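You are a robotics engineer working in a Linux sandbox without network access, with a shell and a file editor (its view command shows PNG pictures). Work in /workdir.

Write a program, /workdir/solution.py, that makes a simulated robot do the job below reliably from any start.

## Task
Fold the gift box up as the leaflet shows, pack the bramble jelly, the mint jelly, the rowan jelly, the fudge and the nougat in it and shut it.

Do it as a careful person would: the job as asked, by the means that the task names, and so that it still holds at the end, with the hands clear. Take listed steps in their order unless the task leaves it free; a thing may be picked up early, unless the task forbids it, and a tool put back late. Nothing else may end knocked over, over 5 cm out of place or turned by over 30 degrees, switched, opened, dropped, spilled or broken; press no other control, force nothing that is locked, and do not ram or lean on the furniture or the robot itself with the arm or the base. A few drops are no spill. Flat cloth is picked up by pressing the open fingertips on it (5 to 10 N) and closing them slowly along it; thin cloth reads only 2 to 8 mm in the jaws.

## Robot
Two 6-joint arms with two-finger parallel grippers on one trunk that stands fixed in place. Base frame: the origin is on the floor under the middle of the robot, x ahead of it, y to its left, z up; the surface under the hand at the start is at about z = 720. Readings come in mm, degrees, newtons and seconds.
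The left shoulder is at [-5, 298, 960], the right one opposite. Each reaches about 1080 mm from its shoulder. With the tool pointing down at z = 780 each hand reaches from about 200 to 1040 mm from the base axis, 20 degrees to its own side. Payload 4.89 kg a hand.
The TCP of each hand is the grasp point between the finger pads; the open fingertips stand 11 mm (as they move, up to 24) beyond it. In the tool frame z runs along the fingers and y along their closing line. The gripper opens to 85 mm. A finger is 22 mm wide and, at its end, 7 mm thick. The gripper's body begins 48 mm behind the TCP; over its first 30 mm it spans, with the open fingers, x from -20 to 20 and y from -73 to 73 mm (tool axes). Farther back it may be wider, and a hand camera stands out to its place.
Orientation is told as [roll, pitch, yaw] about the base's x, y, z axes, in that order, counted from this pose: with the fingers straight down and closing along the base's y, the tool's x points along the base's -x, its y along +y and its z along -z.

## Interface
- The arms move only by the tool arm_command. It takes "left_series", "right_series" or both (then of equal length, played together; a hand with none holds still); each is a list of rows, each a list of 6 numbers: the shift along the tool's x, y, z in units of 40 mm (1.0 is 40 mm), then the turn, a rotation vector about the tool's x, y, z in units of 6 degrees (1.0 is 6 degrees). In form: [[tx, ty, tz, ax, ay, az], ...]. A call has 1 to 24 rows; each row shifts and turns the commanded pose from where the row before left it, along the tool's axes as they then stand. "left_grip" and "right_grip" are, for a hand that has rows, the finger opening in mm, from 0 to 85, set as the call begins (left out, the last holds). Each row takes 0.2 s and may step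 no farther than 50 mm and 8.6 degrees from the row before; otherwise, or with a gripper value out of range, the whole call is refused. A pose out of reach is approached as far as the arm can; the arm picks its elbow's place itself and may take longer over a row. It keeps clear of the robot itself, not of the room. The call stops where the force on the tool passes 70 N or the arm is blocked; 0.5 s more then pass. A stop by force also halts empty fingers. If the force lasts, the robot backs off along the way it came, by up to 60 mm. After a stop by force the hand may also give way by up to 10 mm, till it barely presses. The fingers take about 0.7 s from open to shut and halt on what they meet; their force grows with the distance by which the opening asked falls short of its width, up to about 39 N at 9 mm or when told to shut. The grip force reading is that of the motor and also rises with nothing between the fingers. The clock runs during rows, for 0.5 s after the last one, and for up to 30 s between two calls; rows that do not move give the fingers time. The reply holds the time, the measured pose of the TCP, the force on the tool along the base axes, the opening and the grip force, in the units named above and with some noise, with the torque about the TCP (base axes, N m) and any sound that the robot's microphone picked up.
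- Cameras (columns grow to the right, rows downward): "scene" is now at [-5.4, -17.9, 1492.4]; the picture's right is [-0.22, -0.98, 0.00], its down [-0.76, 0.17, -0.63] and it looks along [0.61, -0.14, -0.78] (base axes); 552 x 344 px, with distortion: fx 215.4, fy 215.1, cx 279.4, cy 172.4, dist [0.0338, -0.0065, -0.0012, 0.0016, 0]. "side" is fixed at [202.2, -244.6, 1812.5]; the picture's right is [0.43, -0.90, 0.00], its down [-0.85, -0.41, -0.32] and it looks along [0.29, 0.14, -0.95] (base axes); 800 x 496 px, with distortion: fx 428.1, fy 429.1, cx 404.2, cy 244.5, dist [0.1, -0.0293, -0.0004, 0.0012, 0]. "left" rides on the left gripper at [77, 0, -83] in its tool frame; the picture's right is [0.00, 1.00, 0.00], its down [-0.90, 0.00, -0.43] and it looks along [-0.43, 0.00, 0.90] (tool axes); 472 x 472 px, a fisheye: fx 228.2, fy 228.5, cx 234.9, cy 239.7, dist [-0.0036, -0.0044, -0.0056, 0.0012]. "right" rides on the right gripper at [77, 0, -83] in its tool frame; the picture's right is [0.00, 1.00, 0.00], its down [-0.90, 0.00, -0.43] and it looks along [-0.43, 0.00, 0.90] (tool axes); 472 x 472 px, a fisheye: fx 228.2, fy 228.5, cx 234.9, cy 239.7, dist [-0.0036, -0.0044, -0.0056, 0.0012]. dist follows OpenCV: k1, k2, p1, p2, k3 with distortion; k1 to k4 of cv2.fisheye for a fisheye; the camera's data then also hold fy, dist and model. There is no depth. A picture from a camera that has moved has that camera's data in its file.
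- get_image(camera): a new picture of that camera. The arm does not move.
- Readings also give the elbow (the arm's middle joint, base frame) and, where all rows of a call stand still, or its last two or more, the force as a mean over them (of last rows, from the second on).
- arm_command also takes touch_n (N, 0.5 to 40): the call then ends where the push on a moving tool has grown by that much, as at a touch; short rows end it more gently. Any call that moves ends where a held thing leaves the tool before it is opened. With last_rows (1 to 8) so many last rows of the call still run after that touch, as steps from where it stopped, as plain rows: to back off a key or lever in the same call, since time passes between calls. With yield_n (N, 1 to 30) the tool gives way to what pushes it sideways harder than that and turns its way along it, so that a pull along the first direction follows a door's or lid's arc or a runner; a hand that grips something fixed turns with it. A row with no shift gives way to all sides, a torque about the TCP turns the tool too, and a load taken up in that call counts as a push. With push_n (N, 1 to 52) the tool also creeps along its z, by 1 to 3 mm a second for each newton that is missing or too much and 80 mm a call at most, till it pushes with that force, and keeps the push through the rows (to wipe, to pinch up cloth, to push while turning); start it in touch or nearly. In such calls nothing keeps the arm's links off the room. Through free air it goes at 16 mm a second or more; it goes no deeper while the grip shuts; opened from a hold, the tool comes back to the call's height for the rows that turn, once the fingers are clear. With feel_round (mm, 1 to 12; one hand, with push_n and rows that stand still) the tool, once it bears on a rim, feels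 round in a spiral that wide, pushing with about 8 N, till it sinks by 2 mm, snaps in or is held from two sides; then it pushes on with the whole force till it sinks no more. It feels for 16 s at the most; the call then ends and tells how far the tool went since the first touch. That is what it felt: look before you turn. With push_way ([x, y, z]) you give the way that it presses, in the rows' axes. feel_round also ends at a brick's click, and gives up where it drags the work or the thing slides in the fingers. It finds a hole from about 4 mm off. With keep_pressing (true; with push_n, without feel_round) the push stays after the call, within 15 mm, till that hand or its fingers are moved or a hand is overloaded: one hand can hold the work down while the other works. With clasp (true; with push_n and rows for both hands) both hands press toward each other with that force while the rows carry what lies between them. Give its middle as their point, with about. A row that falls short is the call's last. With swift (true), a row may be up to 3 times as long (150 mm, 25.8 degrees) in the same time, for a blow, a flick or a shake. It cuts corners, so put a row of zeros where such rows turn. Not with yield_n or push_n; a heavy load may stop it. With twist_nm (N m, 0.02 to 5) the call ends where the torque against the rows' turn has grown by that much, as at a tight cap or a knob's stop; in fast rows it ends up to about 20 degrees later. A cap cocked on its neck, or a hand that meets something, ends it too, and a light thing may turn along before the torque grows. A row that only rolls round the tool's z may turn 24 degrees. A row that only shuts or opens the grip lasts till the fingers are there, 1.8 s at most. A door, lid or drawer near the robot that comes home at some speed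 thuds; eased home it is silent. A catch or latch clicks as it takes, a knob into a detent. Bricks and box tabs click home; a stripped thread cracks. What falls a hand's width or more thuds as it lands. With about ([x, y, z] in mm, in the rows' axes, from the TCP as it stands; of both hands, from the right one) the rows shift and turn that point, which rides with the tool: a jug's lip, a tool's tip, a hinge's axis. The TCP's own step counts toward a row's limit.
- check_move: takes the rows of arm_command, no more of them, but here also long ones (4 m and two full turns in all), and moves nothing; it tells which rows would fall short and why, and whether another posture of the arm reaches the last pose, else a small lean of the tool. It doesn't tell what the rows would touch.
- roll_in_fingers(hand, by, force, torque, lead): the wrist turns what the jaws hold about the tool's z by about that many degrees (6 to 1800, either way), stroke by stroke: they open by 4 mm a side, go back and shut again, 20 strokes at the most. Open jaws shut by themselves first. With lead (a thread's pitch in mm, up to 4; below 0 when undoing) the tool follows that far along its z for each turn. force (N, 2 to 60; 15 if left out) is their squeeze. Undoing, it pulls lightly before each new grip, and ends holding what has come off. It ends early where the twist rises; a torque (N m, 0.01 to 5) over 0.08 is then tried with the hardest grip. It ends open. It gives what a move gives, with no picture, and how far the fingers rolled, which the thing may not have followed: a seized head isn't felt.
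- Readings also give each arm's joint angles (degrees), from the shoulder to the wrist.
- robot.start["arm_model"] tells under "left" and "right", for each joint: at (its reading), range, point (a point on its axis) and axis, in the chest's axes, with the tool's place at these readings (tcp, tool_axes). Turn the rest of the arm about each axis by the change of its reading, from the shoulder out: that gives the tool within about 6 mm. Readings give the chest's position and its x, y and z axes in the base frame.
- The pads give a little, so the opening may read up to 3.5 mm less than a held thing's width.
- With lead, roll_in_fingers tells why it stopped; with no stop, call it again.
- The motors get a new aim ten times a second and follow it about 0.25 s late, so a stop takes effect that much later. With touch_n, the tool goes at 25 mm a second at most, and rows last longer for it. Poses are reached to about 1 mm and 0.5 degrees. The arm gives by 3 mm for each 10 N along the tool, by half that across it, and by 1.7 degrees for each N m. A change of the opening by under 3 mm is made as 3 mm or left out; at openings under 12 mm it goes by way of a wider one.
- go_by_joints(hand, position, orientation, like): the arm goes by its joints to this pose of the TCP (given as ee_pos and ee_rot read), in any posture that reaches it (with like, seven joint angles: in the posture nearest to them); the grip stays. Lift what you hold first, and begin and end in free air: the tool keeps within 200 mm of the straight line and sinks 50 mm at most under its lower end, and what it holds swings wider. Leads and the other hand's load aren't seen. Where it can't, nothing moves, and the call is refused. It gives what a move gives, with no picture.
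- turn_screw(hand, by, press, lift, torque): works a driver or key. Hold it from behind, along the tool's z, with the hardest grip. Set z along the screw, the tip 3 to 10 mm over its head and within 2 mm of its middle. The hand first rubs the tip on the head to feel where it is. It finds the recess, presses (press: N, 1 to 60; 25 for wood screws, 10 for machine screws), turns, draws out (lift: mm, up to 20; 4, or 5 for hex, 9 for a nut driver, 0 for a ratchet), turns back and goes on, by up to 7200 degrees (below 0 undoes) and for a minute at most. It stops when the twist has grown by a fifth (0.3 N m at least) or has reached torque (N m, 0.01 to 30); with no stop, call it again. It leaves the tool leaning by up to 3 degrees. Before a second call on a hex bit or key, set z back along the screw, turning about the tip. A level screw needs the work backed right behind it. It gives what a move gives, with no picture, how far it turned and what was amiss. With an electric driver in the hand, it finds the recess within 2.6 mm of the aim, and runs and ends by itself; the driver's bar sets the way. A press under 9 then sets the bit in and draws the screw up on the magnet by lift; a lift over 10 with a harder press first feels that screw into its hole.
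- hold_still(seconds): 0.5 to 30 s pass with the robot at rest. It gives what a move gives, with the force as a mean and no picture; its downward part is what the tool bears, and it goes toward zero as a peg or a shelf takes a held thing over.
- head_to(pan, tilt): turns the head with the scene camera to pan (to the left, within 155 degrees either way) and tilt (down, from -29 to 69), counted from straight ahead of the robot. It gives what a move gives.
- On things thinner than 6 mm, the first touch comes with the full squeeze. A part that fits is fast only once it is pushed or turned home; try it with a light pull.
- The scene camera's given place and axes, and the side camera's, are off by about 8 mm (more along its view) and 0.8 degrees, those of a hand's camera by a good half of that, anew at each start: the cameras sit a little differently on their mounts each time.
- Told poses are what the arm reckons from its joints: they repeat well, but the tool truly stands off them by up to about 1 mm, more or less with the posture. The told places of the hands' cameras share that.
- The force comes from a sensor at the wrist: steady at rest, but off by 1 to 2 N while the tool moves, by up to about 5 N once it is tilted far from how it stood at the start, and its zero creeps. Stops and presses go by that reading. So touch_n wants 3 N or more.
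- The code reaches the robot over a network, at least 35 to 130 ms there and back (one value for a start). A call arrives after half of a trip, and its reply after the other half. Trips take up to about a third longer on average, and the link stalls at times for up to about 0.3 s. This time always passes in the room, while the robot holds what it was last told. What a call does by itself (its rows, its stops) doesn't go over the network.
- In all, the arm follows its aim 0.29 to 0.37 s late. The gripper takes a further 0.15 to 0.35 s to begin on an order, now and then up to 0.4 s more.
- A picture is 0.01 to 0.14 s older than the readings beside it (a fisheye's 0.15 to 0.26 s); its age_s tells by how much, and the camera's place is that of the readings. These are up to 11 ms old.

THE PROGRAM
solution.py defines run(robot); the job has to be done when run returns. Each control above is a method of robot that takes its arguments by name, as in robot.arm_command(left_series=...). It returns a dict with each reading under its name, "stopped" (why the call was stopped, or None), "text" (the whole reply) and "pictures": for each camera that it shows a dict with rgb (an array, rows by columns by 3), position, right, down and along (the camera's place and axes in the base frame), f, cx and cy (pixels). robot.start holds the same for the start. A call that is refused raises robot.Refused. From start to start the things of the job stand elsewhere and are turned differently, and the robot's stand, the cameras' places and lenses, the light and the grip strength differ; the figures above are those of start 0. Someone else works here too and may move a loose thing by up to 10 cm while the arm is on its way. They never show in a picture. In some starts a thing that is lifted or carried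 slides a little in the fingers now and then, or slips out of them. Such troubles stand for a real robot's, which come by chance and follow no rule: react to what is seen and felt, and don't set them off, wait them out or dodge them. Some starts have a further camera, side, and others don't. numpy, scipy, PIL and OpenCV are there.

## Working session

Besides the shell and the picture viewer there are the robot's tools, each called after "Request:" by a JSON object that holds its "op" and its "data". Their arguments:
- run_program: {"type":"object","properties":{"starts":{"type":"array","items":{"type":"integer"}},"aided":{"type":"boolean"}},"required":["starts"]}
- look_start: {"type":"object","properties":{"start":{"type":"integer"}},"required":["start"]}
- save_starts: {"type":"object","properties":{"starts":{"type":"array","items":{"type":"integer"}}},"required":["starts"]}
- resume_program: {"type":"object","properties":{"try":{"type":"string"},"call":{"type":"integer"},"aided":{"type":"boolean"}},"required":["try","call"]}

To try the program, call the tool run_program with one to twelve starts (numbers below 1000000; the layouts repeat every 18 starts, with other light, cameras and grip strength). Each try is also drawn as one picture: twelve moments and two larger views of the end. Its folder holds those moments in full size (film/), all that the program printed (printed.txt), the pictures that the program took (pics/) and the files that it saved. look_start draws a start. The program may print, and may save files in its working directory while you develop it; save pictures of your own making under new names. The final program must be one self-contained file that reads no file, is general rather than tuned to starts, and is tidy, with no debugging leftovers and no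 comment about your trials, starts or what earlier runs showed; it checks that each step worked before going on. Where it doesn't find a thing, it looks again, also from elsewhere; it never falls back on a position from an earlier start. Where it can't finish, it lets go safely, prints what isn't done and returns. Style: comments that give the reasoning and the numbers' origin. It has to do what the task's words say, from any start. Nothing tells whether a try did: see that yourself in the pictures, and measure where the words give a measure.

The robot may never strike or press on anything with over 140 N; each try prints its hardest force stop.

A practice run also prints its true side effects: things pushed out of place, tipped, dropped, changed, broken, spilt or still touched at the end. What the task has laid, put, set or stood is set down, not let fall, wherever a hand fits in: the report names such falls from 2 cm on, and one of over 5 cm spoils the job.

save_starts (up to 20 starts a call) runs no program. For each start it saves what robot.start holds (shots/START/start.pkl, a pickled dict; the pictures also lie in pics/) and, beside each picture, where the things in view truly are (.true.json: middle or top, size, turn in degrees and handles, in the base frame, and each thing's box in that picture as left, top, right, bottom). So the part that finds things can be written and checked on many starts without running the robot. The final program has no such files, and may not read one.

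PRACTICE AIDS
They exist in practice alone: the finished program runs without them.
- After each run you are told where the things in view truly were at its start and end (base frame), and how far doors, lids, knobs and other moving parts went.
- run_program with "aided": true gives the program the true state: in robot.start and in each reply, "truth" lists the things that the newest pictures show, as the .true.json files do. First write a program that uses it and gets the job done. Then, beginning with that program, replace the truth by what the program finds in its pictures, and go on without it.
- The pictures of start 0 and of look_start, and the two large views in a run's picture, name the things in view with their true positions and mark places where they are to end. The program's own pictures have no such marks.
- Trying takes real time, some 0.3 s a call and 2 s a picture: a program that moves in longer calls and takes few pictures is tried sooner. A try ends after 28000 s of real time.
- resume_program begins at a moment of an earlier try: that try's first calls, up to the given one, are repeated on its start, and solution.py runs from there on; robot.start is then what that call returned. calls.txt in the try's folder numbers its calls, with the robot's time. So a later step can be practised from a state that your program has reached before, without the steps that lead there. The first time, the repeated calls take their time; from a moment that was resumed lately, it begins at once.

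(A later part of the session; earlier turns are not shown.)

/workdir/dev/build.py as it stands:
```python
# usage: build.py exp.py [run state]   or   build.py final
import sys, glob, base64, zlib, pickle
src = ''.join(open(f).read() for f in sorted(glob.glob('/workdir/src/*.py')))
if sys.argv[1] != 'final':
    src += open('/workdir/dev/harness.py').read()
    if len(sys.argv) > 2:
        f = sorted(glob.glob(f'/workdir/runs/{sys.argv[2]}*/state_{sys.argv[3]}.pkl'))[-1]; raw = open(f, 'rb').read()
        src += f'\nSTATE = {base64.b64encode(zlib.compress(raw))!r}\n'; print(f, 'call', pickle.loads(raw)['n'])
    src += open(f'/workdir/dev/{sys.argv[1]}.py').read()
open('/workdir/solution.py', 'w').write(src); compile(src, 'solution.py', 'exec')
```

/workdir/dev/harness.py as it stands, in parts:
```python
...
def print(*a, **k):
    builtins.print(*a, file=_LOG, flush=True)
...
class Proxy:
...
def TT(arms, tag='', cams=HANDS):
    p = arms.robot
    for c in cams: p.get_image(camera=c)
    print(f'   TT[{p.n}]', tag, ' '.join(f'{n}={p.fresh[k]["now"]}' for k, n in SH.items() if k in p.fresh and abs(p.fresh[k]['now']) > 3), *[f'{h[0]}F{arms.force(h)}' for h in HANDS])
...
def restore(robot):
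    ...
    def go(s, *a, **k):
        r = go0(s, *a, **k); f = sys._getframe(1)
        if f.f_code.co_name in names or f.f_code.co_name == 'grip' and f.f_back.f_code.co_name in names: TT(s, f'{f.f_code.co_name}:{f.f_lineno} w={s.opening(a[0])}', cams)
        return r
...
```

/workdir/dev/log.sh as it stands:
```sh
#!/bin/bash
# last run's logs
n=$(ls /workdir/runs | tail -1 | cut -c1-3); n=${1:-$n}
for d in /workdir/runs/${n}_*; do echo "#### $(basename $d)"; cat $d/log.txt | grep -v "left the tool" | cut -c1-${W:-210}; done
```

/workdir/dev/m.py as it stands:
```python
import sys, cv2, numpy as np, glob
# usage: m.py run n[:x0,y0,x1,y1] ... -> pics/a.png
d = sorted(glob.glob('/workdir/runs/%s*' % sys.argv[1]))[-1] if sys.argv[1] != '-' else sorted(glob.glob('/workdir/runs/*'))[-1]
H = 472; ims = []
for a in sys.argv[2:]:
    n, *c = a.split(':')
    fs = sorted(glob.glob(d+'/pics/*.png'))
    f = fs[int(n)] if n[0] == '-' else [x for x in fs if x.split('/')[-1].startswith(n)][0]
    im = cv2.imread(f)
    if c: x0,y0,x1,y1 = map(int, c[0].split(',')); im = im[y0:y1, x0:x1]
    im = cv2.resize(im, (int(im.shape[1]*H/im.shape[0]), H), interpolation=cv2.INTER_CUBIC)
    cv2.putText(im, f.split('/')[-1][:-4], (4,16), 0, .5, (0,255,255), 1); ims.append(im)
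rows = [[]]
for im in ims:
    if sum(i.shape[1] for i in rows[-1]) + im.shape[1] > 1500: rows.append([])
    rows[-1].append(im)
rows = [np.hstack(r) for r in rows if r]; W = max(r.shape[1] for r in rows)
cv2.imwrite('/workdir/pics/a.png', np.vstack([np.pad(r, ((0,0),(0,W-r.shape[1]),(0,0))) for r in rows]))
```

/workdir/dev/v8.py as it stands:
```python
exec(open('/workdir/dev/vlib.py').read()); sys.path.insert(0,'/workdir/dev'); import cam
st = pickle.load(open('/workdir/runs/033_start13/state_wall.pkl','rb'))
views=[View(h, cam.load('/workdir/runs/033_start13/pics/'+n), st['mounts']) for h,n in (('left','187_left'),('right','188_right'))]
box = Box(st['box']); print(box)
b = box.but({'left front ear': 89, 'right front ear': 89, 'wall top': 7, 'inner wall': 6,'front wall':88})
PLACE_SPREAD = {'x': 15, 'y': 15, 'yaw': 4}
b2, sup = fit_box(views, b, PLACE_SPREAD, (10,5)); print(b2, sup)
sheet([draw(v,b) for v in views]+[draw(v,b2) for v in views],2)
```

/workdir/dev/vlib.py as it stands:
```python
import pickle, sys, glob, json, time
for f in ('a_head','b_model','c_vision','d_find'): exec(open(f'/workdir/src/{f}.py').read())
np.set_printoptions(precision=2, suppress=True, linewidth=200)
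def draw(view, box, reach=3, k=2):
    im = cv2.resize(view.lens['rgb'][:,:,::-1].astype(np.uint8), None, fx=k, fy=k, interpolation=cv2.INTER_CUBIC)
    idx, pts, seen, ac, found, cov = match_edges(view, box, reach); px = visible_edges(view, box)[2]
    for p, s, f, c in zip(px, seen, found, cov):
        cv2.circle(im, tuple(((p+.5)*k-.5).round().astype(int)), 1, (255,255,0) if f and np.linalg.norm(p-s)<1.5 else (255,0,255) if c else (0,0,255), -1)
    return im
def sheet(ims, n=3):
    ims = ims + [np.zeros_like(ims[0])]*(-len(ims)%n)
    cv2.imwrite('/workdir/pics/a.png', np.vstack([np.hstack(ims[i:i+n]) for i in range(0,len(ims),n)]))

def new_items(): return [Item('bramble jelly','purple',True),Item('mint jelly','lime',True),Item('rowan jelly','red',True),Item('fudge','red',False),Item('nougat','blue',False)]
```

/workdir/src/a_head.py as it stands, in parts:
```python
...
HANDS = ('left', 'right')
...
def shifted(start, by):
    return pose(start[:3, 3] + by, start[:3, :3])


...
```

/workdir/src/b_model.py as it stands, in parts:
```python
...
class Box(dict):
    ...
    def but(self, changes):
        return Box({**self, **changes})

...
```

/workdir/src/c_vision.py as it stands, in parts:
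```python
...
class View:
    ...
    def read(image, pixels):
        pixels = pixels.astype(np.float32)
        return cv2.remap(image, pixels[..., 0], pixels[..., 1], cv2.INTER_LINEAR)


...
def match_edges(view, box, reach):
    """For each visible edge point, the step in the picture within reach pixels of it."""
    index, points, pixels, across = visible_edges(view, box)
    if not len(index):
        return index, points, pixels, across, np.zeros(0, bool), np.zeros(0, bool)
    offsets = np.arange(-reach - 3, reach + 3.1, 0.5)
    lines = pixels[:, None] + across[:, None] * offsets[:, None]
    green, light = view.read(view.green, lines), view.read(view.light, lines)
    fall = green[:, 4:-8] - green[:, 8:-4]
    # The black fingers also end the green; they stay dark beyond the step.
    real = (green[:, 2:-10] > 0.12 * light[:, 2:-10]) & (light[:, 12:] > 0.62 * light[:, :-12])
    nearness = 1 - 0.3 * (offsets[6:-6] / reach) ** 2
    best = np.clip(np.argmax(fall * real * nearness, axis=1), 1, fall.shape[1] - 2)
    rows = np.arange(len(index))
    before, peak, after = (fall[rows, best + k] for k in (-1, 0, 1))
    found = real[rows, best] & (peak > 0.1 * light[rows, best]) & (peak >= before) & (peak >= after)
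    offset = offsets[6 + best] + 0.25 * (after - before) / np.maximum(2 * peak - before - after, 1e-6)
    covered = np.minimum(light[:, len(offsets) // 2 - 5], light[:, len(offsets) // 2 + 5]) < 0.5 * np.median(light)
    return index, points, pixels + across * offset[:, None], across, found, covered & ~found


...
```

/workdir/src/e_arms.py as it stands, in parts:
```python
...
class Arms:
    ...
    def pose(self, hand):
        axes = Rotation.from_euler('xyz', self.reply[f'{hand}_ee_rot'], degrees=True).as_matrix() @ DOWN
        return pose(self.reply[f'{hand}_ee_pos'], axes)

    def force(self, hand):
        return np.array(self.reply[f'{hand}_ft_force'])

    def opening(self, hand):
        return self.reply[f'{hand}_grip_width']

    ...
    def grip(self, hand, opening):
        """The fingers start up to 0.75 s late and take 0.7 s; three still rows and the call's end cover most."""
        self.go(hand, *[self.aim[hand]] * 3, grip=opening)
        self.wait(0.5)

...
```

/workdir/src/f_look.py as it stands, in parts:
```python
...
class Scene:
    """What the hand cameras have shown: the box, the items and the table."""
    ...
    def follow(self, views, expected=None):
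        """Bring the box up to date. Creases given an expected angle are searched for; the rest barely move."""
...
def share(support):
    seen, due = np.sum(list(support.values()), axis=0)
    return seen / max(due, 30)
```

View /workdir/pics/a.png

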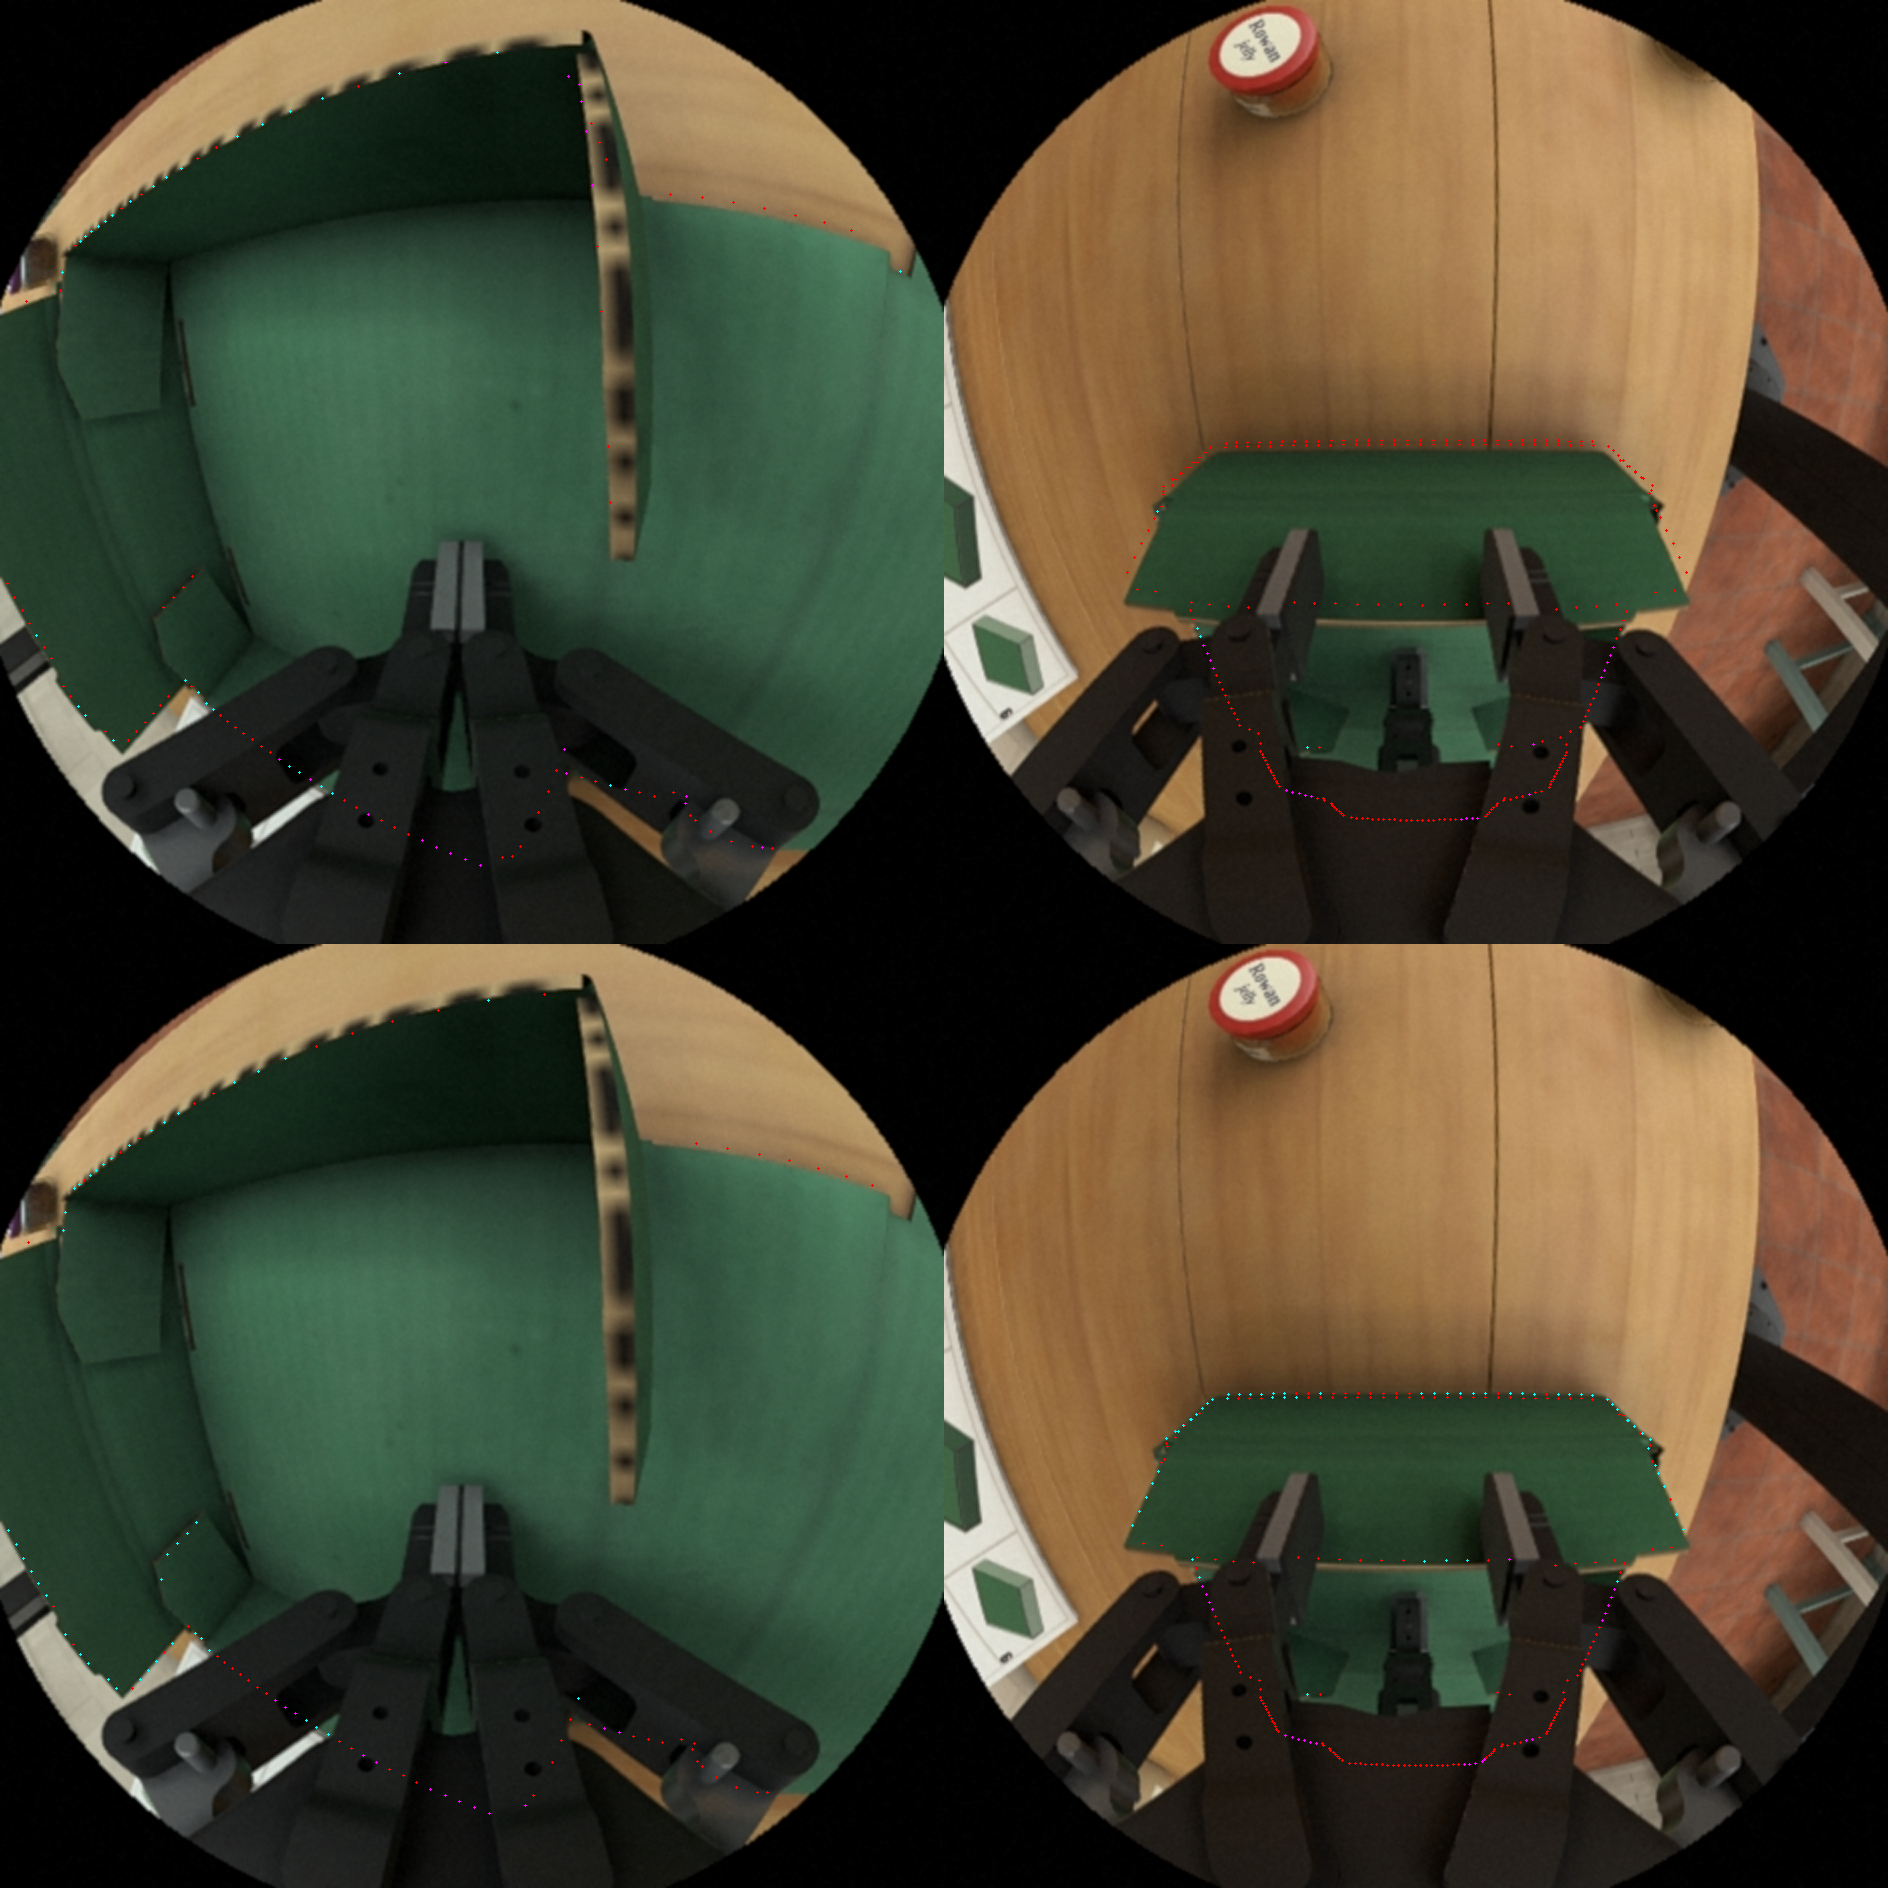

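```bash
cd /workdir; python3 - <<'E'
import re
p='src/c_vision.py'; s=open(p).read()
s=s.replace("""    covered = np.minimum(light[:, len(offsets) // 2 - 5], light[:, len(offsets) // 2 + 5]) < 0.5 * np.median(light)
""","""    black = (light < 70) & (green < 0.25 * light)   # the wood's light is 172; shaded card is dark but stays green
    covered = black[:, len(offsets) // 2 - 5] | black[:, len(offsets) // 2 + 5]
""")
open(p,'w').write(s)
E
cat >> dev/v8.py <<'E'
exec(open('/workdir/src/f_look.py').read())
sc = Scene.__new__(Scene); sc.box = box.but({'left front ear': 89, 'right front ear': 89, 'wall top': 7, 'inner wall': 6})
sup = sc.follow(views, {'front wall':88}); print(share(sup), sup, {k: round(float(v),1) for k,v in sc.box.items()})
E
python3 dev/v8.py | tail -2
```

```text
{'front wall': 88, 'wall top': 7, 'inner wall': 6, 'back wall': 0.0, 'lid': 0.0, 'flap': 0.0, 'left side': np.float64(79.5081920049009), 'left front ear': 89, 'left back ear': np.float64(82.7583653853), 'left wing': 0.0, 'right side': np.float64(77.258731448287), 'right front ear': 89, 'right back ear': np.float64(81.01517321545445), 'right wing': 0.0, 'x': np.float64(708.1674851877294), 'y': np.float64(-80.49995829589864), 'z': np.float64(719.6358994054915), 'yaw': np.float64(-0.3968833320491217)} {'base': (12, 31), 'front wall': (40, 45), 'wall top': (0, 0), 'inner wall': (30, 49), 'back wall': (2, 9), 'lid': (0, 0), 'flap': (0, 0), 'left side': (18, 28), 'left front ear': (6, 8), 'left back ear': (0, 1), 'left wing': (0, 0), 'right side': (6, 13), 'right front ear': (11, 14), 'right back ear': (1, 2), 'right wing': (0, 0)}
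0.5847953216374269 {'base': (20, 31), 'front wall': (15, 28), 'wall top': (0, 0), 'inner wall': (25, 45), 'back wall': (6, 8), 'lid': (0, 0), 'flap': (0, 0), 'left side': (12, 23), 'left front ear': (6, 8), 'left back ear': (0, 1), 'left wing': (0, 0), 'right side': (8, 12), 'right front ear': (7, 13), 'right back ear': (1, 2), 'right wing': (0, 0)} {'front wall': 88.8, 'wall top': 7.4, 'inner wall': 6.6, 'back wall': 0.0, 'lid': 0.0, 'flap': 0.0, 'left side': 79.0, 'left front ear': 89.1, 'left back ear': 82.8, 'left wing': 0.0, 'right side': 77.0, 'right front ear': 89.5, 'right back ear': 81.3, 'right wing': 0.0, 'x': 708.5, 'y': -81.6, 'z': 719.6, 'yaw': -0.7}
```

```bash
cd /workdir; python3 dev/build.py x2 033 wall
```

```text
/workdir/runs/033_start13/state_wall.pkl call 139
```

Request:
{"op": "resume_program", "data": {"try": "033_start13", "call": 139, "aided": true}}

```text
start 13: the program ran to its end; ended at 399 s after 68 calls; force stops 0; side effects: gift box is still touched; picture: runs/035_start13/film.png
truly, at the start (base frame, mm): gift box middle [712.0, -84.0, 721.0], turned -2.0 degrees; bramble jelly middle [566.0, -392.0, 741.0], turned 47.0 degrees; gift box inside top [712.0, -83.0, 723.0], turned -2.0 degrees; mint jelly middle [852.0, -454.0, 741.0], turned -39.0 degrees; rowan jelly middle [759.0, -348.0, 741.0], turned 115.0 degrees; fudge middle [606.0, 310.0, 732.0], turned -125.0 degrees; nougat middle [900.0, 342.0, 732.0], turned 74.0 degrees; gift box left lid wing middle [608.0, 142.0, 721.0], turned to 0.0 degrees (shut 90.0, open 0.0); gift box left back ear middle [594.0, 31.0, 721.0], turned to 0.0 degrees (shut 90.0, open 0.0); gift box lid middle [720.0, 135.0, 721.0], turned to 0.0 degrees (shut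 90.0, open 0.0); gift box back wall middle [716.0, 28.0, 721.0], turned to -0.0 degrees (shut 90.0, open 0.0); gift box left side middle [590.0, -80.0, 721.0], turned to 0.0 degrees (shut 90.0, open 0.0); gift box left front ear middle [586.0, -193.0, 721.0], turned to -0.0 degrees (shut 90.0, open 0.0); gift box inner wall middle [706.0, -254.0, 721.0], turned to -0.0 degrees (shut 90.0, open 0.0); gift box lid flap middle [723.0, 237.0, 721.0], turned to 0.0 degrees (shut 90.0, open 0.0); gift box wall top middle [707.0, -226.0, 721.0], turned to -0.0 degrees (shut 90.0, open 0.0)
truly, at the end (base frame, mm): gift box middle [708.0, -83.0, 721.0], turned 0.0 degrees; bramble jelly middle [566.0, -392.0, 741.0], turned 47.0 degrees; gift box inside top [708.0, -82.0, 723.0], turned 0.0 degrees; mint jelly middle [852.0, -454.0, 741.0], turned -39.0 degrees; rowan jelly middle [759.0, -348.0, 741.0], turned 115.0 degrees; fudge middle [606.0, 310.0, 732.0], turned -125.0 degrees; nougat middle [900.0, 342.0, 732.0], turned 74.0 degrees; gift box inner wall middle [708.0, -177.0, 777.0], turned to 65.0 degrees (shut 90.0, open 0.0); gift box wall top middle [708.0, -201.0, 765.0], turned to 44.3 degrees (shut 90.0, open 0.0); gift box back wall middle [708.0, 29.0, 721.0], turned to 0.0 degrees (shut 90.0, open 0.0); gift box front wall middle [708.0, -186.0, 742.0], turned to 52.1 degrees (shut 90.0, open 0.0); gift box right back ear middle [781.0, 4.0, 751.0], turned to 81.6 degrees (shut 90.0, open 0.0); gift box left back ear middle [636.0, 4.0, 751.0], turned to 82.4 degrees (shut 90.0, open 0.0); gift box right front ear middle [780.0, -171.0, 751.0], turned to 82.2 degrees (shut 90.0, open 0.0); gift box left front ear middle [636.0, -171.0, 751.0], turned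 to 81.2 degrees (shut 90.0, open 0.0); gift box right side middle [809.0, -84.0, 747.0], turned to 81.0 degrees (shut 90.0, open 0.0)
truly, parts that move: gift box left lid wing turns from 90 (shut) to 0 (open) degrees: 0 at the start, 0 to 0 on the way, 0 at the end; gift box left back ear turns from 90 (shut) to 0 (open) degrees: 0 at the start, 0 to 82.5 on the way, 82.4 at the end; gift box lid turns from 90 (shut) to 0 (open) degrees: 0 at the start, 0 to 0 on the way, -0 at the end; gift box back wall turns from 90 (shut) to 0 (open) degrees: -0 at the start, -0 to 0.1 on the way, 0 at the end; gift box left side turns from 90 (shut) to 0 (open) degrees: 0 at the start, 0 to 81.5 on the way, 81.5 at the end; gift box left front ear turns from 90 (shut) to 0 (open) degrees: -0 at the start, -0 to 113.9 on the way, 81.2 at the end; gift box inner wall turns from 90 (shut) to 0 (open) degrees: -0 at the start, -0 to 113.4 on the way, 65 at the end; gift box lid flap turns from 90 (shut) to 0 (open) degrees: 0 at the start, 0 to 0 on the way, 0 at the end
```

```bash
cd /workdir; dev/log.sh
```

```text
#### 035_start13
   TT[153] roll_front_wall:891 w=46.2 RS=77.2 LFE=89.2 RFE=89.2 LBE=82.4 RBE=81.6 FW=88.4 WT=7.5 IW=6.5 lF[-1.1  7.6 24.1] rF[ 0.3 -1.5  0.9]
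[156] t=322 front_wall:954>roll_front_wall:896 0.59 box 708.7 -82.2 719.6 -0.6 (err 0.7 -0.2 -0.6) LS=79 RS=77/77 LFE=89/89 RFE=89/89 LBE=83/82 RBE=81/82 FW=89/89 WT=8/7 IW=7/6
   TT[158] roll_front_wall:906 w=0.0 RS=76.7 LFE=113.9 RFE=113.6 LBE=82.4 RBE=81.6 FW=94.9 WT=31.7 IW=13.1 lF[-1.2  7.4 24.2] rF[ 0.5 -1.6  2.7]
   TT[160] roll_front_wall:909 w=0.0 RS=88.4 LFE=89.3 RFE=89.3 LBE=82.4 RBE=81.6 FW=86.3 WT=77.3 IW=53.7 lF[-0.9  6.7 24.1] rF[-0.7  1.1  3.5]
   TT[165] roll_front_wall:912 w=0.0 LS=81.0 RS=80.1 LFE=80.9 LBE=82.4 RBE=81.6 FW=51.9 WT=44.9 IW=29.7 lF[-0.6  4.3 24.9] rF[-0.4  0.  -0.8]
   TT[167] roll_front_wall:914 w=0.0 LS=81.0 RS=80.1 LFE=80.9 LBE=82.4 RBE=81.6 FW=51.9 WT=44.9 IW=29.7 lF[-0.5  4.3 24.8] rF[-0.4  0.2 -0.7]
   TT[169] pinch_front_wall:930 w=84.7 LS=81.0 RS=80.1 LFE=80.9 LBE=82.4 RBE=81.6 FW=51.9 WT=44.9 IW=29.7 lF[-0.4  4.6 25.5] rF[ 0.  -0.6 -0.2]
   TT[171] pinch_front_wall:931 w=85.1 RS=78.5 LFE=86.8 RFE=86.8 LBE=82.4 RBE=81.6 FW=78.9 WT=44.7 IW=29.6 lF[-0.5  4.  24.9] rF[-0.9 -3.9  0.9]
   TT[173] pinch_front_wall:932 w=62.9 RS=77.9 LFE=81.6 RFE=81.9 LBE=82.4 RBE=81.6 FW=61.7 WT=44.6 IW=41.8 lF[-1.4  5.3 25.9] rF[ 1.3 -9.5 -0.1]
   TT[175] pinch_front_wall:938 w=57.7 RS=78.7 LFE=94.4 RFE=94.0 LBE=82.4 RBE=81.6 FW=72.3 WT=40.4 IW=59.4 lF[-0.7  4.6 25.4] rF[-3.1 -0.8 -0.4]
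   TT[177] pinch_front_wall:938 w=53.3 RS=85.6 LFE=92.9 RFE=92.8 LBE=82.4 RBE=81.6 FW=70.1 WT=47.8 IW=63.7 lF[-1.   4.9 25.9] rF[ 1.4 -5.3 -0.6]
   TT[179] pinch_front_wall:938 w=50.7 RS=89.4 LFE=94.5 RFE=94.7 LBE=82.4 RBE=81.6 FW=72.9 WT=47.0 IW=70.8 lF[-0.9  4.9 25.4] rF[-2.5 -3.5 -0.4]
   TT[181] pinch_front_wall:938 w=48.8 RS=90.5 LFE=95.2 RFE=95.6 LBE=82.4 RBE=81.6 FW=76.4 WT=35.5 IW=85.3 lF[-0.6  4.2 25.4] rF[ 0.9 -1.8  0.2]
   TT[183] pinch_front_wall:938 w=46.6 RS=89.0 LFE=88.8 RFE=88.8 LBE=82.4 RBE=81.6 FW=79.1 WT=32.5 IW=92.8 lF[-0.1  4.7 25.1] rF[-3.7 -3.1  4.4]
   TT[185] pinch_front_wall:938 w=41.4 RS=89.2 LFE=89.2 RFE=89.2 LBE=82.4 RBE=81.6 FW=83.9 WT=28.1 IW=105.8 lF[-0.8  4.6 25.5] rF[ 2.1 -0.9  0.1]
   TT[187] pinch_front_wall:938 w=30.0 RS=86.4 LFE=90.3 RFE=90.3 LBE=82.4 RBE=81.6 FW=89.2 WT=52.3 IW=97.9 lF[-0.7  4.  25.5] rF[ 2.  -2.5 -0.3]
   TT[189] pinch_front_wall:938 w=24.4 RS=87.0 LFE=90.0 RFE=90.0 LBE=82.4 RBE=81.6 FW=89.2 WT=57.2 IW=100.9 lF[-0.6  4.3 25.2] rF[ 0.  -2.8  3.8]
   TT[191] pinch_front_wall:938 w=18.1 RS=87.6 LFE=89.6 RFE=89.6 LBE=82.4 RBE=81.6 FW=89.3 WT=62.5 IW=105.4 lF[-0.6  4.3 25.3] rF[ 0.3 -2.7  2.4]
   TT[193] pinch_front_wall:939 w=12.9 RS=87.9 LFE=89.8 RFE=89.8 LBE=82.4 RBE=81.6 FW=89.7 WT=64.3 IW=110.1 lF[-0.7  4.3 25.5] rF[-2.1 -0.7 -4.7]
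   TT[195] grip:586 w=9.2 RS=88.2 LFE=89.7 RFE=89.7 LBE=82.4 RBE=81.6 FW=90.2 WT=66.5 IW=113.4 lF[-0.9  4.3 25.7] rF[-0.6 -4.3 -4.9]
   TT[198] pinch_front_wall:941 w=9.2 RS=88.2 LFE=89.8 RFE=89.8 LBE=82.4 RBE=81.6 FW=90.3 WT=67.3 IW=112.6 lF[ 0.6  4.1 24.5] rF[-5.5 -7.  17.8]
   TT[200] grip:586 w=40.7 RS=88.1 LFE=89.4 RFE=89.4 LBE=82.4 RBE=81.6 FW=88.1 WT=63.7 IW=92.9 lF[-0.6  3.8 25.5] rF[0.4 0.9 0.9]
   [204] front_wall:957>seat_front_wall:948>press:602>lower:596 stopped in row 7 (right hand): the force on the tool changed by as much as was asked; the commanded pose now lies on the row's line, as far along 
TROUBLE a hand met something on its way down
   TT[207]  RS=81.0 LFE=81.2 RFE=82.2 LBE=82.4 RBE=81.6 FW=52.1 WT=44.3 IW=65.0 lF[-0.9  4.8 25.1] rF[-0.4  0.1  0. ]
```

```bash
cd /workdir; sed -n 193,199p runs/035_start13/calls.txt | cut -c1-200; cat > dev/x3.py <<'E'
def run(robot):
    arms, scene = restore(robot); arms.aim = {h: arms.pose(h) for h in HANDS}; arms.robot.n = 195
    for k in range(8):
        arms.go('right', shifted(arms.aim['right'], -4*Z), step=2); TT(arms, f'{4*k+4} z={arms.pose("right")[2,3]-719.6-24.3:.1f} w={arms.opening("right")}', ('right',))
        if arms.clicks or arms.force('right')[2] > 55: break
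    arms.go('right', shifted(arms.aim['right'], -4*Z), step=2); TT(arms, 'more', ('right',))
    arms.go('right', shifted(arms.aim['right'], 0.4*arms.force('right')[2]*Z), step=2)
    arms.grip('right', 40); TT(arms, 'open', ('right',))
E
python3 dev/build.py x3 033 wall
```

```text
193 375.6 s get_image
194 381.8 s arm_command
195 381.9 s get_image
196 383.0 s hold_still
197 385.2 s arm_command
198 385.3 s get_image
199 388.1 s arm_command
/workdir/runs/033_start13/state_wall.pkl call 139
```

Request:
{"op": "resume_program", "data": {"try": "035_start13", "call": 195, "aided": true}}

```text
start 13: the program ran to its end; ended at 401 s after 22 calls; force stops 0; side effects: gift box is still touched; picture: runs/036_start13/film.png
truly, at the start (base frame, mm): gift box middle [712.0, -84.0, 721.0], turned -2.0 degrees; bramble jelly middle [566.0, -392.0, 741.0], turned 47.0 degrees; gift box inside top [712.0, -83.0, 723.0], turned -2.0 degrees; mint jelly middle [852.0, -454.0, 741.0], turned -39.0 degrees; rowan jelly middle [759.0, -348.0, 741.0], turned 115.0 degrees; fudge middle [606.0, 310.0, 732.0], turned -125.0 degrees; nougat middle [900.0, 342.0, 732.0], turned 74.0 degrees; gift box left lid wing middle [608.0, 142.0, 721.0], turned to 0.0 degrees (shut 90.0, open 0.0); gift box left back ear middle [594.0, 31.0, 721.0], turned to 0.0 degrees (shut 90.0, open 0.0); gift box lid middle [720.0, 135.0, 721.0], turned to 0.0 degrees (shut 90.0, open 0.0); gift box back wall middle [716.0, 28.0, 721.0], turned to -0.0 degrees (shut 90.0, open 0.0); gift box left side middle [590.0, -80.0, 721.0], turned to 0.0 degrees (shut 90.0, open 0.0); gift box left front ear middle [586.0, -193.0, 721.0], turned to -0.0 degrees (shut 90.0, open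 0.0); gift box inner wall middle [706.0, -254.0, 721.0], turned to -0.0 degrees (shut 90.0, open 0.0); gift box lid flap middle [723.0, 237.0, 721.0], turned to 0.0 degrees (shut 90.0, open 0.0); gift box wall top middle [707.0, -226.0, 721.0], turned to -0.0 degrees (shut 90.0, open 0.0)
truly, at the end (base frame, mm): gift box middle [708.0, -83.0, 721.0], turned 0.0 degrees; bramble jelly middle [566.0, -392.0, 741.0], turned 47.0 degrees; gift box inside top [708.0, -81.0, 723.0], turned 0.0 degrees; mint jelly middle [852.0, -454.0, 741.0], turned -39.0 degrees; rowan jelly middle [759.0, -348.0, 741.0], turned 115.0 degrees; fudge middle [606.0, 310.0, 732.0], turned -125.0 degrees; nougat middle [900.0, 342.0, 732.0], turned 74.0 degrees; gift box front wall middle [708.0, -170.0, 747.0], turned to 89.7 degrees (shut 90.0, open 0.0); gift box inner wall middle [708.0, -163.0, 749.0], turned to 104.5 degrees (shut 90.0, open 0.0); gift box wall top middle [708.0, -167.0, 773.0], turned to 74.4 degrees (shut 90.0, open 0.0); gift box back wall middle [708.0, 29.0, 721.0], turned to 0.0 degrees (shut 90.0, open 0.0); gift box right front ear middle [776.0, -167.0, 748.0], turned to 89.6 degrees (shut 90.0, open 0.0); gift box left front ear middle [640.0, -166.0, 748.0], turned to 89.6 degrees (shut 90.0, open 0.0); gift box right back ear middle [777.0, 4.0, 748.0], turned to 81.6 degrees (shut 90.0, open 0.0); gift box left back ear middle [639.0, 4.0, 748.0], turned to 82.4 degrees (shut 90.0, open 0.0); gift box right side middle [805.0, -83.0, 747.0], turned to 88.5 degrees (shut 90.0, open 0.0)
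truly, parts that move: gift box left lid wing turns from 90 (shut) to 0 (open) degrees: 0 at the start, 0 to 0 on the way, 0 at the end; gift box left back ear turns from 90 (shut) to 0 (open) degrees: 0 at the start, 0 to 82.5 on the way, 82.4 at the end; gift box lid turns from 90 (shut) to 0 (open) degrees: 0 at the start, 0 to 0 on the way, -0 at the end; gift box back wall turns from 90 (shut) to 0 (open) degrees: -0 at the start, -0 to 0.1 on the way, 0 at the end; gift box left side turns from 90 (shut) to 0 (open) degrees: 0 at the start, 0 to 81 on the way, 81 at the end; gift box left front ear turns from 90 (shut) to 0 (open) degrees: -0 at the start, -0 to 113.9 on the way, 89.6 at the end; gift box inner wall turns from 90 (shut) to 0 (open) degrees: -0 at the start, -0 to 113.4 on the way, 104.5 at the end; gift box lid flap turns from 90 (shut) to 0 (open) degrees: 0 at the start, 0 to 0 on the way, 0 at the end
```

```bash
cd /workdir; dev/log.sh
```

```text
#### 036_start13
   TT[197] 4 z=15.3 w=9.2 RS=88.2 LFE=89.7 RFE=89.7 LBE=82.4 RBE=81.6 FW=90.2 WT=66.5 IW=113.4 lF[-0.6  4.3 25.3] rF[-2.6 -5.6  3.8]
   TT[199] 8 z=15.3 w=9.2 RS=88.2 LFE=89.8 RFE=89.8 LBE=82.4 RBE=81.6 FW=90.3 WT=66.5 IW=113.4 lF[ 0.1  4.3 24.8] rF[-5.3 -6.8 12.6]
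   TT[201] 12 z=14.3 w=9.2 RS=88.2 LFE=89.8 RFE=89.8 LBE=82.4 RBE=81.6 FW=90.3 WT=67.2 IW=112.7 lF[ 0.5  3.8 24.4] rF[-6.1 -7.3 18.5]
   TT[203] 16 z=11.1 w=9.2 RS=88.3 LFE=89.7 RFE=89.7 LBE=82.4 RBE=81.6 FW=90.2 WT=68.5 IW=111.6 lF[ 0.9  4.  24.2] rF[-5.5 -7.4 19.3]
   TT[205] 20 z=11.0 w=9.2 RS=88.3 LFE=89.7 RFE=89.7 LBE=82.4 RBE=81.6 FW=90.2 WT=68.9 IW=111.2 lF[ 1.5  4.  23.7] rF[-8.  -8.4 29.5]
   TT[207] 24 z=10.8 w=9.2 RS=88.3 LFE=89.7 RFE=89.7 LBE=82.4 RBE=81.6 FW=90.2 WT=70.5 IW=109.6 lF[ 1.8  3.9 23.4] rF[-9.8 -8.8 35.8]
   TT[209] 28 z=6.7 w=9.6 RS=88.5 LFE=89.7 RFE=89.7 LBE=82.4 RBE=81.6 FW=90.1 WT=73.3 IW=106.9 lF[ 1.8  3.6 23.3] rF[-8.7 -8.7 37. ]
   TT[211] 32 z=3.8 w=9.6 RS=88.6 LFE=89.6 RFE=89.6 LBE=82.4 RBE=81.6 FW=90.0 WT=75.3 IW=105.0 lF[ 1.7  3.9 23.7] rF[-6.6 -8.8 37.9]
   TT[213] more RS=88.6 LFE=89.6 RFE=89.6 LBE=82.4 RBE=81.6 FW=90.0 WT=76.4 IW=103.9 lF[ 2.3  3.7 23.1] rF[-10.9  -9.9  45.9]
   TT[217] open RS=88.5 LFE=89.6 RFE=89.6 LBE=82.4 RBE=81.6 FW=89.7 WT=74.4 IW=104.5 lF[-0.6  4.4 25.3] rF[-0.1 -0.1 -0.7]
```

```bash
cd /workdir; ls runs/035_start13/pics/*.png | sed 's/.*\///' | tr '\n' ' '; ls runs/035_start13/film
```

```text
172_right.png 188_right.png 190_left.png 191_right.png 193_right.png 195_right.png 201_right.png 203_right.png 205_right.png 207_right.png 210_right.png 212_right.png 214_right.png 216_right.png 218_right.png 220_right.png 222_right.png 224_right.png 226_right.png 228_right.png 230_right.png 233_right.png 236_right.png 238_right.png 244_left.png 245_right.png 00_287s.png
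01_303s.png
02_303s.png
03_321s.png
04_321s.png
05_339s.png
06_339s.png
07_358s.png
08_358s.png
09_382s.png
10_382s.png
11_399s.png
```

```bash
cd /workdir; python3 dev/m.py 035 207 210 212 214 218 222
```

```text
(no output)
```

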